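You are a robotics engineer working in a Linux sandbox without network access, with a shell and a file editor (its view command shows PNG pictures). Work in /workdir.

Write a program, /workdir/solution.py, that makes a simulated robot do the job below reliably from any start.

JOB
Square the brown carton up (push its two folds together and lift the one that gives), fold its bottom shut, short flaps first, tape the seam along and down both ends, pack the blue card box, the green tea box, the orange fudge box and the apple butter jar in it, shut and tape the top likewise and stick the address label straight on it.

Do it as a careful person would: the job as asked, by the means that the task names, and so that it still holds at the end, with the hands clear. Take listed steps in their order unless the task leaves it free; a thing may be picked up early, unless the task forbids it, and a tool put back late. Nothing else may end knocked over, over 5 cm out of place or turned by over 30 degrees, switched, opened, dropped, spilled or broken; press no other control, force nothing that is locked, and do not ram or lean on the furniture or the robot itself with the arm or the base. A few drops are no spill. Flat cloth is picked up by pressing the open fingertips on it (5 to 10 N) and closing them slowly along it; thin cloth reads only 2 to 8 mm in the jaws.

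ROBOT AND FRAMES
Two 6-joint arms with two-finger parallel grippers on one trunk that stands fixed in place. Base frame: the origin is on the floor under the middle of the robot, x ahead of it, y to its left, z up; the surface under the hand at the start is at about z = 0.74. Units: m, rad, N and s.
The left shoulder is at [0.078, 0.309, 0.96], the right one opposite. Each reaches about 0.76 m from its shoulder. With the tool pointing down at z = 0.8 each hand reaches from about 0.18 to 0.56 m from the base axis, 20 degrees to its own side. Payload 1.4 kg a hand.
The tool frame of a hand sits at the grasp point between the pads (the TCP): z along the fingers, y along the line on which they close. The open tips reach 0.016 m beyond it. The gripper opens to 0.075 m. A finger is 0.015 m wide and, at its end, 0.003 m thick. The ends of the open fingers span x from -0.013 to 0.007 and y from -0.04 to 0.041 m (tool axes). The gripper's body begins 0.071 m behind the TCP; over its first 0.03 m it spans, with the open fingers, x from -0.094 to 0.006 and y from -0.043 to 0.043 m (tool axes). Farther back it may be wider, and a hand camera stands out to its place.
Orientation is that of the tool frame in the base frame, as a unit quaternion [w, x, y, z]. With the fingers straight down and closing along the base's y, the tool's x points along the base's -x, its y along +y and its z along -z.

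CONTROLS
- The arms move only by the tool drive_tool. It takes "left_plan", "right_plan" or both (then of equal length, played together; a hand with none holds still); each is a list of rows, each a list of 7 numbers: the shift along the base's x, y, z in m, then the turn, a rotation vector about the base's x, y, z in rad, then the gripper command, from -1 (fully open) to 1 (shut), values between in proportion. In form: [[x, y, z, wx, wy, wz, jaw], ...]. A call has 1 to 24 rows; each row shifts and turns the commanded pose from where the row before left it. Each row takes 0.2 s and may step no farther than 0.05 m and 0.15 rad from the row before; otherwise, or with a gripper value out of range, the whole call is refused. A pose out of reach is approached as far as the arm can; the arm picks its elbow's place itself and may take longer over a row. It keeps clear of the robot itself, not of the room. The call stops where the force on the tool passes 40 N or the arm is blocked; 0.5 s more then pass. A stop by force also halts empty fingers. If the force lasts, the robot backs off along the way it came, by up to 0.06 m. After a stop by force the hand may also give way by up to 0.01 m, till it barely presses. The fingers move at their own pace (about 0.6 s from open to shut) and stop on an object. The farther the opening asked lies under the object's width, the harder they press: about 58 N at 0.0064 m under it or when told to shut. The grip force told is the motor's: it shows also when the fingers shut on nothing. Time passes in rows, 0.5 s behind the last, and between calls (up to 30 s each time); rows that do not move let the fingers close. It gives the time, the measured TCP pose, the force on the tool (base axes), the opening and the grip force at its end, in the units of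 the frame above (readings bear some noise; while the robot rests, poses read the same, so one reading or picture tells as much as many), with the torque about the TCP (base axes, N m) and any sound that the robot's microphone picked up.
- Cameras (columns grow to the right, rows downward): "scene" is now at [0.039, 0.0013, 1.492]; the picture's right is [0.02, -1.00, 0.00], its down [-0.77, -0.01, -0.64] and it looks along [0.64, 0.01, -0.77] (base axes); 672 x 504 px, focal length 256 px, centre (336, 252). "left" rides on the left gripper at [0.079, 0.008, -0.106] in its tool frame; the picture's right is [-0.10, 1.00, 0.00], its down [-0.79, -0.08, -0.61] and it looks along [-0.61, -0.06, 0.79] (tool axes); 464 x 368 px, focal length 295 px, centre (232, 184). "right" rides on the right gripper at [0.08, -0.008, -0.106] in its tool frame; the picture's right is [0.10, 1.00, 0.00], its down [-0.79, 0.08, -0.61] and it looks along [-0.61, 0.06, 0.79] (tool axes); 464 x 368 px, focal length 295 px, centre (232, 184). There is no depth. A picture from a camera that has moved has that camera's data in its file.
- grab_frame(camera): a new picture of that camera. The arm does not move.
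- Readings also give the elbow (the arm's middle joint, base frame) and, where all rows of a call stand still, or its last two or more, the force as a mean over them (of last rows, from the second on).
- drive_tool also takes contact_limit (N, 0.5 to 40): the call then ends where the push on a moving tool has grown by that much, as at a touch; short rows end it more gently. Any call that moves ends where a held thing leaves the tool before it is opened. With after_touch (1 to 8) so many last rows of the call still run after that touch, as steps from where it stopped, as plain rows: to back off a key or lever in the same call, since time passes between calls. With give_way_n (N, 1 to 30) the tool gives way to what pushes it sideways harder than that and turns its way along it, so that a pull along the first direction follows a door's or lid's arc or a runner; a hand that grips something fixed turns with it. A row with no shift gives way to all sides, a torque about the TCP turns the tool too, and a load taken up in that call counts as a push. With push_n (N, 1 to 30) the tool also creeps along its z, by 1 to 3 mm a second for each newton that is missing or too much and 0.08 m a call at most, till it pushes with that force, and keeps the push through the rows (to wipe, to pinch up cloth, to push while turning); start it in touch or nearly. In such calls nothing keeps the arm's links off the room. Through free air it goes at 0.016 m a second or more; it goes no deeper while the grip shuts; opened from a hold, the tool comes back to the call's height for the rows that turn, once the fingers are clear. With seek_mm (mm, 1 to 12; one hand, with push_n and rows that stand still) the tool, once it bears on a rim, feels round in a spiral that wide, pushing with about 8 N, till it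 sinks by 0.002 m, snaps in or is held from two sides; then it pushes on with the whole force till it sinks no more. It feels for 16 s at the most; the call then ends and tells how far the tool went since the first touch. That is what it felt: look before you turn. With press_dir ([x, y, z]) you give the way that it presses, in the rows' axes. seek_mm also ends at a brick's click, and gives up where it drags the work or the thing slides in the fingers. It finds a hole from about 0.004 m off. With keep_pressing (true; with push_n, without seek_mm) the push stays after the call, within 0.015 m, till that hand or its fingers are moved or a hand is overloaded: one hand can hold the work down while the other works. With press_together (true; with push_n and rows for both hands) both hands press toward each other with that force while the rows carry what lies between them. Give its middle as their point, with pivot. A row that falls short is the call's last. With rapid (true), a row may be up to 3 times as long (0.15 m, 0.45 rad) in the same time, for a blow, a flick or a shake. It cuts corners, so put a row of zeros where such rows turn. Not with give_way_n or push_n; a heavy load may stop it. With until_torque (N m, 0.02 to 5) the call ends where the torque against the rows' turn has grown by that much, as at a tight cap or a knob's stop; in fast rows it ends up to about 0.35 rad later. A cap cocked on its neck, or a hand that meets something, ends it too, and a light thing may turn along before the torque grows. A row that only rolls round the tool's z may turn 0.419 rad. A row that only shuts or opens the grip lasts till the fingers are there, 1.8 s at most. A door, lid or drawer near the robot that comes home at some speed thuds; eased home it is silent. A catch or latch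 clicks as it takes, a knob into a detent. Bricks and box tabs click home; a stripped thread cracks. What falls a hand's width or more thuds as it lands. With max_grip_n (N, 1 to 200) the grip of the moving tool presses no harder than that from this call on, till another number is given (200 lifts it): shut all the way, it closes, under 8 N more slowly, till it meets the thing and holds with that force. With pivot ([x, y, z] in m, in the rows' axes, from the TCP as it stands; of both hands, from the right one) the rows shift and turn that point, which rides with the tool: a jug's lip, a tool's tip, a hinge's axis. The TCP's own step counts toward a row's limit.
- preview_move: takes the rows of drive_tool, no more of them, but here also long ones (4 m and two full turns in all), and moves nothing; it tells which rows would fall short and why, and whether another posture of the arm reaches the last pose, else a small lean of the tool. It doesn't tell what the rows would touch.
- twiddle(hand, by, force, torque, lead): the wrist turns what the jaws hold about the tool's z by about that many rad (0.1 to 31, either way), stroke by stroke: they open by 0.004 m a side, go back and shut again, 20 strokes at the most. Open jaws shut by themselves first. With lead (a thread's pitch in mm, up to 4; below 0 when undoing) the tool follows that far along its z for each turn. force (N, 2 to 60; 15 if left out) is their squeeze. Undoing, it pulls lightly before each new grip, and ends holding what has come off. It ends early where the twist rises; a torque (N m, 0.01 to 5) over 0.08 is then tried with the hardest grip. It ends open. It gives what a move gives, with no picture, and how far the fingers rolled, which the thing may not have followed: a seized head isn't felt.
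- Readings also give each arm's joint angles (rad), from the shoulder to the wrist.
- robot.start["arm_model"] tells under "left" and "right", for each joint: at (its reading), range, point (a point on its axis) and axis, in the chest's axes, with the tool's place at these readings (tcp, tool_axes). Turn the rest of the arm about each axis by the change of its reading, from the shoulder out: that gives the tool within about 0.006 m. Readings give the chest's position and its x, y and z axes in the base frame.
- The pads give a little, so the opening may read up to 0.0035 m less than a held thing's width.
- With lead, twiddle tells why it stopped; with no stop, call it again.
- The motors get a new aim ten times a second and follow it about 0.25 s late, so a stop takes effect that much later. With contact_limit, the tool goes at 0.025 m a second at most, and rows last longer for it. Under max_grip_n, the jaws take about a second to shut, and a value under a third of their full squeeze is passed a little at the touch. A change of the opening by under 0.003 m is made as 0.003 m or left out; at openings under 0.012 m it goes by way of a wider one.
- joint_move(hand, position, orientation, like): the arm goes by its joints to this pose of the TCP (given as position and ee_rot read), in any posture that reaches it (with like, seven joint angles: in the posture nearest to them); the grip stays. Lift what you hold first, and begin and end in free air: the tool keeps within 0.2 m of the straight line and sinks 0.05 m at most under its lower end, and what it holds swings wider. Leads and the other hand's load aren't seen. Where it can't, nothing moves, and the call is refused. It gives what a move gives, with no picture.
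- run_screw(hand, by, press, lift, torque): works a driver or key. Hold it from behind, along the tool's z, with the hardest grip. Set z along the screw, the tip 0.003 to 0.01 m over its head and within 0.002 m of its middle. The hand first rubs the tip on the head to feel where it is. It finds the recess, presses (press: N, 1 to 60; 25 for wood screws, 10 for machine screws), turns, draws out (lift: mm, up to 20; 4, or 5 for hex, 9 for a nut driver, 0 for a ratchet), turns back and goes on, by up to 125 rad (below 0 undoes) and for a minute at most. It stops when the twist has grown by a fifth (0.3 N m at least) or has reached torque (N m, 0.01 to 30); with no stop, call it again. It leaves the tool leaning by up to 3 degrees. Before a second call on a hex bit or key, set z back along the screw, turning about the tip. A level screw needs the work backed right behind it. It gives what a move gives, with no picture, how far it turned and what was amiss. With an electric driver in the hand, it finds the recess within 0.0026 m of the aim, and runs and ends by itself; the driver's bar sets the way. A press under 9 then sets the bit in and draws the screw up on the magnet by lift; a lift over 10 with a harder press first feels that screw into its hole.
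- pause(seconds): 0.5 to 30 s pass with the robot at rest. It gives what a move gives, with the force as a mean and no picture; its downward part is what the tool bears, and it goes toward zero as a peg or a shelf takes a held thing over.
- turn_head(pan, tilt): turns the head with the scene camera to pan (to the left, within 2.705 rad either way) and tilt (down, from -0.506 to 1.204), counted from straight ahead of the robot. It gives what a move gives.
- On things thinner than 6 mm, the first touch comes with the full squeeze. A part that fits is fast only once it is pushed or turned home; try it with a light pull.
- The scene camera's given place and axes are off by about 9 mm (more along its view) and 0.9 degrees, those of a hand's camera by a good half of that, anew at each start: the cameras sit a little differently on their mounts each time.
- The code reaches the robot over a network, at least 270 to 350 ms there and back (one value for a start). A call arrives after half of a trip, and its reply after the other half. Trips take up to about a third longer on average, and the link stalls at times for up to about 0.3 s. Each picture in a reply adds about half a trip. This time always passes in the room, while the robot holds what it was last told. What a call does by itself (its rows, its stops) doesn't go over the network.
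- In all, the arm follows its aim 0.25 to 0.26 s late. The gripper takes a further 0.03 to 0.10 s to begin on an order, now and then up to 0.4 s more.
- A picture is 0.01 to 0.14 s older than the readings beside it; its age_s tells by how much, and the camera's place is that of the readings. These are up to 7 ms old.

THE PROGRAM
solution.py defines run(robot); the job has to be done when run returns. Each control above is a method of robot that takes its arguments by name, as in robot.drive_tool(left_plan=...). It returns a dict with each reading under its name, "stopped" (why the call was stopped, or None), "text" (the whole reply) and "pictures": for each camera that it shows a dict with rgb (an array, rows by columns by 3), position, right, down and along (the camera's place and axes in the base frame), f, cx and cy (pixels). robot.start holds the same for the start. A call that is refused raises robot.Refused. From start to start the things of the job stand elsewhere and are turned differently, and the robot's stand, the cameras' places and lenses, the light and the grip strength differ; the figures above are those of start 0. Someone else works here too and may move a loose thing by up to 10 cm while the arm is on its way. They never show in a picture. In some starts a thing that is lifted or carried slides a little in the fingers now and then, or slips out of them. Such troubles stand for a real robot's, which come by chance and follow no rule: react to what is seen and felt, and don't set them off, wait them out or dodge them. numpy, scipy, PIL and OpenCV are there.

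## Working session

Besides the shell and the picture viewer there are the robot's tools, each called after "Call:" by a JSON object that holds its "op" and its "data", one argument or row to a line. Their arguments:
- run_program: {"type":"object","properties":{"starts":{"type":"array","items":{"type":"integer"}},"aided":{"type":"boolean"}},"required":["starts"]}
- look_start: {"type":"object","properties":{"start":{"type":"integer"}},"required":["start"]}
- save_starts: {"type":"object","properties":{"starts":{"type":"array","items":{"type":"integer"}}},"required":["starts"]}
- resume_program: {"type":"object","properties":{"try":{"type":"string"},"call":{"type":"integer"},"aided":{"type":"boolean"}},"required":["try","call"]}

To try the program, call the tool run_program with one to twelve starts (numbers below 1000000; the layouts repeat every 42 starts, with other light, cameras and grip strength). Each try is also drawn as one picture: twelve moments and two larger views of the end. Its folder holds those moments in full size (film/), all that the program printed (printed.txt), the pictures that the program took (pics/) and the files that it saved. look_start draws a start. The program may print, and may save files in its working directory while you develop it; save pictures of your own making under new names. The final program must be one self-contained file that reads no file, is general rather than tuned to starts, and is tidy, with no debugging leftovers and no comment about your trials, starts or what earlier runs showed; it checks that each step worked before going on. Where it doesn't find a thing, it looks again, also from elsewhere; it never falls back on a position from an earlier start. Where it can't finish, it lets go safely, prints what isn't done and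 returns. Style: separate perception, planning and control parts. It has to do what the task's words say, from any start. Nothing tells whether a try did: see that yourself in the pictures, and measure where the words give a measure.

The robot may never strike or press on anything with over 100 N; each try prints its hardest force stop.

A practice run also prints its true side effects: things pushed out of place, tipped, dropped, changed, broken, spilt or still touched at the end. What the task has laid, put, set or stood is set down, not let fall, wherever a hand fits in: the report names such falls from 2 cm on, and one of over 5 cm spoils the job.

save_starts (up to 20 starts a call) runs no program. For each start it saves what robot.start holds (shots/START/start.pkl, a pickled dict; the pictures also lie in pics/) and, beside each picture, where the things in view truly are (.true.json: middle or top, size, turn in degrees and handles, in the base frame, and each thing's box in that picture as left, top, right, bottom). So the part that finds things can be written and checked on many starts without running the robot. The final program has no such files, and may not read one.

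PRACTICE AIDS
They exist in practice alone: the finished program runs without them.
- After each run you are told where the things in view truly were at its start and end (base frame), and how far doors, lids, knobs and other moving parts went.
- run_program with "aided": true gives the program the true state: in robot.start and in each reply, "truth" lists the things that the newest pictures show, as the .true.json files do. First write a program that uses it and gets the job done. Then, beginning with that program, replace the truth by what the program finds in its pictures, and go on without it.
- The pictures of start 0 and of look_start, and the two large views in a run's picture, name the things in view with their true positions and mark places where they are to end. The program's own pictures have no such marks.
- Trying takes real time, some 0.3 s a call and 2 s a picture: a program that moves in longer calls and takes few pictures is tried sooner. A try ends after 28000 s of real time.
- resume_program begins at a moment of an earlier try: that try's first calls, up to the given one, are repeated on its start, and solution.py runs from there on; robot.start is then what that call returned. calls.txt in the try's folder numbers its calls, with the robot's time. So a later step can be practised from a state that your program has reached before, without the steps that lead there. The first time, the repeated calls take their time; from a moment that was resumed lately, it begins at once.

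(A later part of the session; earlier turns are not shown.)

View /workdir/v/a.png

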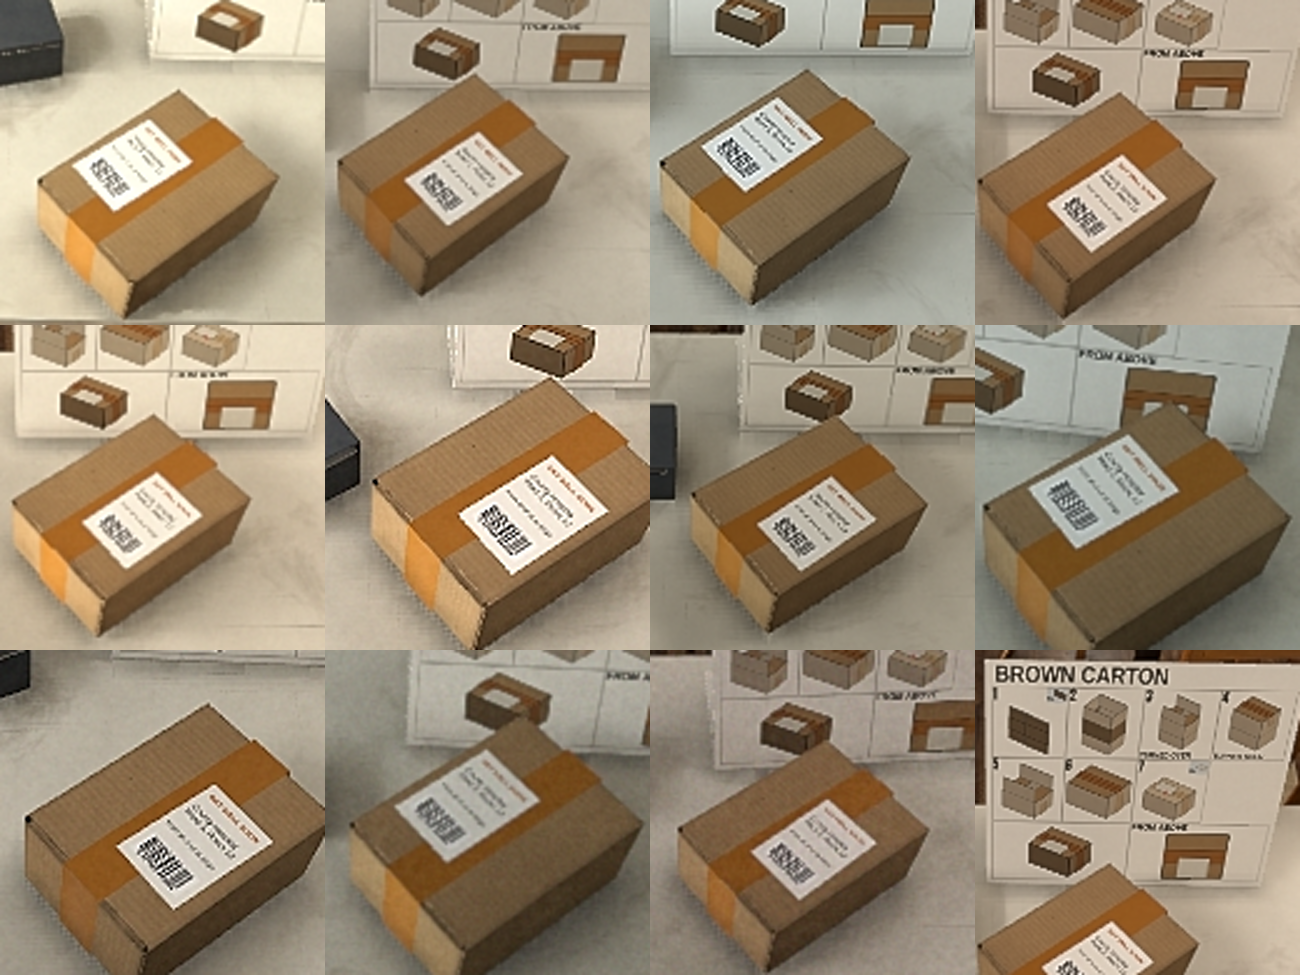

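```bash
cd /workdir && cat src/hook.py | head -70; cat > t_lab.py <<'E'
import core as c, dv, numpy as np, pickle, sys, glob
from core import *
c.ROBOT=None; c.DevJob=type('DevJob',(Job,),{}); c.DevEye=type('DevEye',(Eye,),{})
for run in sys.argv[1:]:
  for d in sorted(glob.glob(f'runs/{run}_start*')):
    try: L=pickle.load(open(d+'/log.pkl','rb'))
    except Exception: continue
    e=L[-1]; T={t['name']:t for t in e.get('truth') or []}; S=loads(e['state'])['scene']
    t=T.get('address label')
    if not t or t['centre'][2]<.83: continue
    ct=true_carton(T,S.carton)[0] or S.carton; p=ct.rim.local(V(*t['centre'])); w=wrapped(t['yaw']-ct.yaw,180)
    print(d[-3:],np.int32(p*1000),'yaw %.0f'%w,'edge margin %.0f'%(83.5-abs(p[0])*1000-38-57*abs(sind(w))))
E
OMP_NUM_THREADS=1 python t_lab.py 109 110
```

```text
import pickle,base64,zlib,time,io,traceback
np.set_printoptions(precision=1,suppress=True,linewidth=200)
CHECK=None; STOP=None; ORACLE=True; TRIES=1; TILT=''; PEEK=''; FINE=''; FIX=''
class Dev:
    def __init__(s,robot):
        s.robot=robot; s.start=robot.start; s.Refused=robot.Refused; s.n=CHECK[1] if CHECK else 0; s.log=[]; s.calls=[]; s.last=dict(robot.start); s.truth={}; s.note=''; s.checks={}; s.job=None
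    def __getattr__(s,name):
        def f(**k):
            r=getattr(s.robot,name)(**k); s.n+=1; s.last.update(r)
            if 'out of reach' in r.get('text',''): print([l[:400] for l in r['text'].split('\n') if 'reach' in l])
            if r.get('truth'): s.truth={t['name']:t for t in r['truth']}
            s.calls.append((s.n,name,{a:b for a,b in r.items() if a not in('pictures','truth','text')},s.note))
            if name=='grab_frame':
                d={a:b for a,b in s.last.items() if a not in('pictures','arm_model','text')}; p=dict(r['pictures'][k['camera']])
                p['rgb']=cv2.imencode('.png',p['rgb'])[1]; d.update(pic=p,camera=k['camera'],n=s.n,note=s.note)
                if s.job: d['state']=dumps(dict(scene=s.job.eye.scene,unknowns=s.job.eye.calibration.unknowns,errors=[a.errors for a in ARMS],key=s.job.driver.key))
                s.log.append(d)
            return r
        return f
    def save(s):
        pickle.dump(s.log,open('log.pkl','wb')); pickle.dump(s.calls,open('calls.pkl','wb')); pickle.dump(s.checks,open('checks.pkl','wb'))
def dumps(obj):
    class P(pickle.Pickler):
        def persistent_id(s,o):
            if isinstance(o,Arm): return o.name.upper()
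            if isinstance(o,Dev): return 'ROBOT'
            if isinstance(o,type) and globals().get(o.__name__) is o and o.__module__==Arm.__module__: return o.__name__
    f=io.BytesIO(); P(f).dump(obj); return zlib.compress(f.getvalue())
def loads(blob):
    class U(pickle.Unpickler):
        def persistent_load(s,k): return globals()[k]
    return U(io.BytesIO(zlib.decompress(blob))).load()
def true_carton(T,like):
    sides=['back','right','front','left'] if like.tail_shut else ['front','right','back','left']; lead,tail=('top','bottom') if like.tail_shut else ('bottom','top')
    now=lambda k:T.get('brown carton '+k,{}).get('now'); ch={}
    if now('left wall') is not None: sh=now('left wall')
    elif now('back wall') is not None: sh=180-now('back wall')
    elif now('right wall') is not None: sh=now('right wall')
    else: sh=like.shear if not like.tail_shut else 90
    ch['shear']=180-sh if like.tail_shut else sh
    for k,s in zip(('near','right','far','left'),sides):
        if now(f'{s} {lead} flap') is not None: ch[k]=now(f'{s} {lead} flap')
    best=None
    for standing in(False,True):
        c=replace(like,standing=standing,**ch); o=replace(c,x=0,y=0,yaw=0); P=o.panels(); A=[];B=[]
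        for i,s in enumerate(sides):
            hinge=P[4+i,:2].mean(0); wall=P[i]; ax=wall[3]-wall[0]; ax=ax/length(ax); top=wall[2:].mean(0)
            for k,p in((f'{s} {lead} flap',hinge),(f'{s} {tail} flap',top-ax*(.101-.004*(i%2))),(f'{s} wall',top-ax*.0505)):
                t=T.get('brown carton '+k)
                if t: A.append(p); B.append(t['pivot'] if 'flap' in k else t['centre'])
        w=P[sides.index('front')]; ax=(w[3]-w[0])/length(w[3]-w[0]); mid=w[2:].mean(0)-ax*.0505; u=(w[1]-w[0])/length(w[1]-w[0]); I=T.get('brown carton inside')
        if 'brown carton' in T: A.append(mid); B.append(T['brown carton']['centre'])
        if len(A)<4 and I:
            p=mid+.0817*np.cross(ax,u)+.045*ax*(-1 if like.tail_shut else 1); yaw=like.yaw+wrapped(I['yaw']+90-like.yaw,180)
            for k in(-.1,.1): A.append(p+V(0,k,0)); B.append(I['top']+Rz(yaw)@V(0,k,0))
        elif len(A)==1:
            yaw=like.yaw+wrapped(T['brown carton']['yaw']+90-like.yaw,180); A=[mid+V(0,k,0) for k in(-.1,.1)]; B=[B[0]+Rz(yaw)@V(0,k,0) for k in(-.1,.1)]
        if len(A)<2: return None,9
        A,B=np.array(A),np.array(B); r=least_squares(lambda q:(Frame.level(*q,0).place(A)-B).ravel(),[like.x,like.y,like.yaw],x_scale=[1,1,300]); e=np.abs(r.fun).max()
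        if best is None or e<best[1]: best=replace(c,x=r.x[0],y=r.x[1],yaw=r.x[2]),e
        if standing and len(A)>3:
            R=Rotation.align_vectors(B-B.mean(0),A-A.mean(0))[0].as_matrix(); foot=B.mean(0)+R@(V(-.083,0,TABLE_Z)-A.mean(0)); global TILT
            TILT='ypr %d,%d,%d'%tuple(Rotation.from_matrix(R).as_euler('ZYX',degrees=True))+' foot %d,%d,%d'%tuple((foot-TABLE_Z*UP)*1000)
    return best
def true_thing(T,like):
    if isinstance(like,Good) and like.name in T: t=T[like.name]; return replace(like,x=t['centre'][0],y=t['centre'][1],yaw=0 if isinstance(like,Jar) else t['yaw'])
    if isinstance(like,Gun) and 'red tape gun' in T: t=T['red tape gun']; c=V(*t['centre'])+Rz(t['yaw'])@V(.1405,-.0495,0); return Gun(c[0],c[1],t['yaw'])
    if isinstance(like,Feeder) and 'address label' in T: t=T['address label']; c=V(*t['centre'])+Rz(t['yaw']+90)@V(.026,0,0); return Feeder(c[0],c[1],t['yaw']+90)
def brief(c): return '%.0f %.0f %.0f'%(c.x*1000,c.y*1000,c.yaw)+(' %s s%.0f [%.0f %.0f %.0f %.0f]'%('up' if c.standing else 'ly',c.shear,c.near,c.right,c.far,c.left) if isinstance(c,Carton) else '')
def diff(a,b): return 'none' if a is None else '%.0f,%.0f,%.0f'%((a.x-b.x)*1000,(a.y-b.y)*1000,wrapped(a.yaw-b.yaw,180))
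102 [33 11  2] yaw -2 edge margin 10
103 [-27  10   2] yaw -1 edge margin 17
104 [32  5  2] yaw -0 edge margin 13
105 [-30  11   2] yaw 0 edge margin 15
106 [-28   6   2] yaw 0 edge margin 16
107 [-33  12   2] yaw 1 edge margin 11
108 [-31  13   2] yaw 3 edge margin 11
109 [35 11  2] yaw -2 edge margin 8
110 [-29  10   2] yaw -2 edge margin 14
111 [32  9  2] yaw 0 edge margin 13
112 [-27   6   2] yaw 2 edge margin 16
```

```bash
cd /workdir && sleep 570; cat pl_a.txt pl_b.txt | wc -l
```

```text
24
```

```bash
cd /workdir && for i in $(seq 56); do pgrep -f t_places.py >/dev/null || break; sleep 10; done; sort -n pl_a.txt pl_b.txt | cut -c1-3,17-130
```

```text
 0 49 -22  -7 | 45 -13  38 | 47 -13  38 stay q2 g2 60 -63  20 clear bL pack BGOA 49s
 1 2 46 -17   0 | 44 -11  38 | 47  -9  41      g1 q2 55 -61  20 clear gLaL pack BGOA 48s
 2 47 -14  -7 | 44 -11  38 | 47 -13  38 stay q3 g2 58 -58  20 clear  pack BGOA 43s
 3 48 -19  11 | 44 -11  38 | 48 -11  41 stay g1 q7 55 -66  20 clear bL pack BgOA 48s
 4 45 -15   5 | 44 -11  38 | 48 -11  41      q5 g2 58 -58  20 clear aL pack bGOA 44s
 5 46 -17   0 | 44 -11  38 | 47  -9  41      g1 q2 63 -53  30 clear  pack BGOA 43s
 6 5 42 -27  -8 | 45 -19  29 | 45 -19  35 stay g1 q5 55 -66  20 clear aLbL pack bGOa 108s
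 7 46 -17   0 | 44 -11  38 | 47 -11  41      g1 q3 58 -58  20 clear aL pack BGOA 45s
 8 5 45 -17   0 | 44 -11  38 | 47  -9  41      q5 g2 58 -63  20 clear bLaLgL pack BGOA 45s
 9 2 46 -17   0 | 44 -11  38 | 47  -9  41      g1 q2 55 -61  20 clear aL pack BGOA 45s
10 47 -27   0 | 44 -11  38 | 47 -13  38 stay q7 g2 58 -66  20 clear gLaLbL pack bGOA 47s
11 2 46 -17   0 | 44 -11  38 | 47  -9  41      g1 q2 55 -61  20 clear aL pack bGOA 44s
12 46 -17   5 | 44 -11  38 | 47 -13  38      q3 g2 58 -66  20 clear gLaLbR pack bGOA 45s
13 41 -29  -6 | 44 -17  35 | 47 -13  38 stay q9 g2 58 -66  20 clear gLaLbL pack BGOA 57s
14 8 44 -19   5 | 44 -11  38 | 47 -13  38      g1 q8 55 -66  20 clear  pack bGOA 49s
15 45 -17  -5 | 44 -11  38 | 48 -11  41      q4 g2 60 -61  20 clear bLaL pack bGOA 45s
16 45 -15   5 | 44 -11  38 | 47 -13  38      g1 q3 63 -56  30 clear  pack bGOA 43s
17 !! {'there is no room to move the thing': 355, 'the right hand has no room for the move': 309, 'the right hand has
18 49 -19   0 | 47 -13  38 | 47 -13  38      q2 g2 58 -66  20 clear oLgLbLaL pack BGOA 47s
19 45 -17   3 | 44 -11  38 | 47  -9  41 stay g1 q2 58 -63  20 clear aL pack BGOA 42s
20 46 -17   0 | 44 -11  38 | 47 -13  38      g1 q2 60 -63  20 clear bLaR pack BGOA 44s
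21 2 46 -17   0 | 44 -11  38 | 47  -9  41      g1 q2 50 -63  20 clear aLbL pack BGOa 45s
22 2 46 -17   0 | 44 -11  38 | 47  -9  41      g1 q3 60 -53  30 clear  pack BGOA 44s
23 48 -19   0 | 44 -11  38 | 47 -15  38      q5 g2 53 -71  10 clear gLoLbL pack BgOA 45s
24 45 -17  -5 | 44 -11  38 | 48 -11  41      q4 g2 58 -63  20 clear aL pack bgOA 45s
25 3 45 -17   0 | 44 -11  38 | 47 -13  38      g1 q3 58 -53  30 clear  pack bGOA 44s
26 49 -19   0 | 47 -13  38 | 47 -13  38      q2 g2 60 -63  20 clear gLaR pack (g)(a)BGOA 48s
27 3 45 -17   0 | 44 -11  38 | 47  -9  41      g1 q3 55 -58  30 clear oL pack B(o)(a)GOA 46s
28 45 -17   0 | 44 -11  38 | 47  -9  41      g1 q3 60 -53  30 clear aL pack bGOA 42s
29 3 44 -15  -5 | 44 -11  38 | 45 -13  38      g1 q3 50 -53  40 clear aL pack BGOA 47s
30 46 -17   0 | 44 -11  38 | 47  -9  41      g1 q3 60 -53  30 clear oL pack bGOA 43s
31 5 43 -17   0 | 44 -11  38 | 45 -11  38      g1 q5 55 -58  20 clear  pack bGOA 46s
32 45 -13  -5 | 44 -11  38 | 47 -13  38      q3 g2 65 -53  30 clear aRbL pack BGOA 43s
33 46 -17   0 | 44 -11  38 | 47  -9  41      q3 g2 55 -61  20 clear aLoL pack bGOA 44s
34 45 -17  -5 | 44 -11  38 | 48 -11  41      g1 q5 53 -58  20 clear aL pack bGOA 46s
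35 2 46 -17   0 | 44 -11  38 | 47  -9  41      g1 q3 60 -53  30 clear aL pack BGOA 45s
36 7 42 -15   0 | 42 -13  35 | 45 -17  29      g1 q7 58 -53  40 clear aLbL pack BGOa 105s
37 45 -15   5 | 44 -11  38 | 47  -9  41      q3 g2 58 -63  20 clear bRaR pack bGOA 45s
38 45 -17  -5 | 44 -11  38 | 47 -13  38      g1 q2 60 -61  20 clear bL*aL pack BGOA 45s
39 45 -17   0 | 44 -11  38 | 47  -9  41      g1 q3 60 -56  30 clear bLaL pack bGOA 45s
40 5 45 -19  -5 | 44 -11  38 | 47 -11  41      q5 g2 58 -63  20 clear aL pack bGOA 50s
41 45 -23 -10 | 44 -11  38 | 47 -13  38      q5 g2 58 -66  20 clear gLoLbL pack bGOA 60s
```

```bash
cd /workdir && python - <<'E'
from ed import *
sub('20',"CAMERA_BALL, RAIL_BALLS = len(HAND) - 3, slice(len(HAND) - 7, len(HAND) - 5)\n","CAMERA_BALL = len(HAND) - 3\n")
sub('20',"        radii[RAIL_BALLS] += 0.008\n","")
sub('10','''as out of reach or too near to itself."""
''','''as out of reach or too near to itself."""

    def __init__(self, side):
        super().__init__(f'the {side} arm fell short')
        self.side = side
''')
sub('70',"raise Shortfall(f'the {short[0][0]} arm fell short')","raise Shortfall(short[0][0])")
sub('50',"- self.SELF_MARGIN - arm.caution)","- self.SELF_MARGIN - LEFT.caution - RIGHT.caution)")
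between('80',"    def attempt(self","    def recover(self",'''    def attempt(self, name, step):
        """Try a step till it works. An arm that has just fallen short keeps farther from the robot."""
        shortfalls = []
        for _ in range(self.TRIES):
            for arm in ARMS:
                arm.caution = 0.005 * shortfalls.count(arm.name)
            try:
                step()
                return True
            except Setback as setback:
                print(f'Trying to {name}: {setback}.')
                shortfalls = shortfalls + [setback.side] if isinstance(setback, Shortfall) else []
                LEFT.caution = RIGHT.caution = 0
                self.recover()
        return False

''')
E
python build.py; (OMP_NUM_THREADS=1 timeout 550 python t_places.py 6 1 21 3 23 &) ; OMP_NUM_THREADS=1 timeout 550 python t_places.py 17 36 29 24 41 12; sleep 5;  python build.py e_job.py ORACLE=False TRIES=12
```

```text
17 Pr L568,256 c9 40 -17  -5 | 42 -13  35 | 42  -9  38      q9 g2 55 -63  20 clear  pack BGOA 55s
 6 Pr L638,203 c5 42 -27  -8 | 45 -19  29 | 45 -19  35 stay g1 q5 55 -66  20 clear aLbL pack bGOa 89s
36 Pr L588,208 c7 42 -15   0 | 42 -13  35 | 44 -11  38      g1 q7 58 -53  40 clear aLbL pack bGOA 48s
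 1 Pr L640,204 c2 46 -17   0 | 44 -11  38 | 47 -11  41      g1 q2 55 -61  20 clear aL pack BGOA 43s
29 Pr L608,211 c3 44 -15  -5 | 44 -11  38 | 45 -13  38      g1 q3 50 -53  40 clear aL pack bGOA 44s
21 Pr L640,194 c2 46 -17   0 | 44 -11  38 | 47 -11  41      g1 q2 50 -63  20 clear aLbL pack BGOa 45s
24  L656,208 c4 45 -17  -5 | 44 -11  38 | 47 -11  41      q4 g2 58 -63  20 clear aL pack bgOA 44s
 3  L680,197 c7 48 -19  11 | 44 -11  38 | 47 -11  41 stay g1 q7 55 -66  20 clear gLbL pack BgOA 47s
41  L669,202 c5 45 -23 -10 | 44 -11  38 | 47 -13  38      q5 g2 58 -66  20 clear gLoLbL pack bGOA 57s
23  L677,190 c5 48 -19   0 | 44 -11  38 | 47 -15  38      q5 g2 53 -71  10 clear gLoLbL pack BgOA 45s
12  L669,234 c3 46 -17   5 | 44 -11  38 | 47 -13  38      q3 g2 58 -66  20 clear gLaLbR pack bGOA 44s
```

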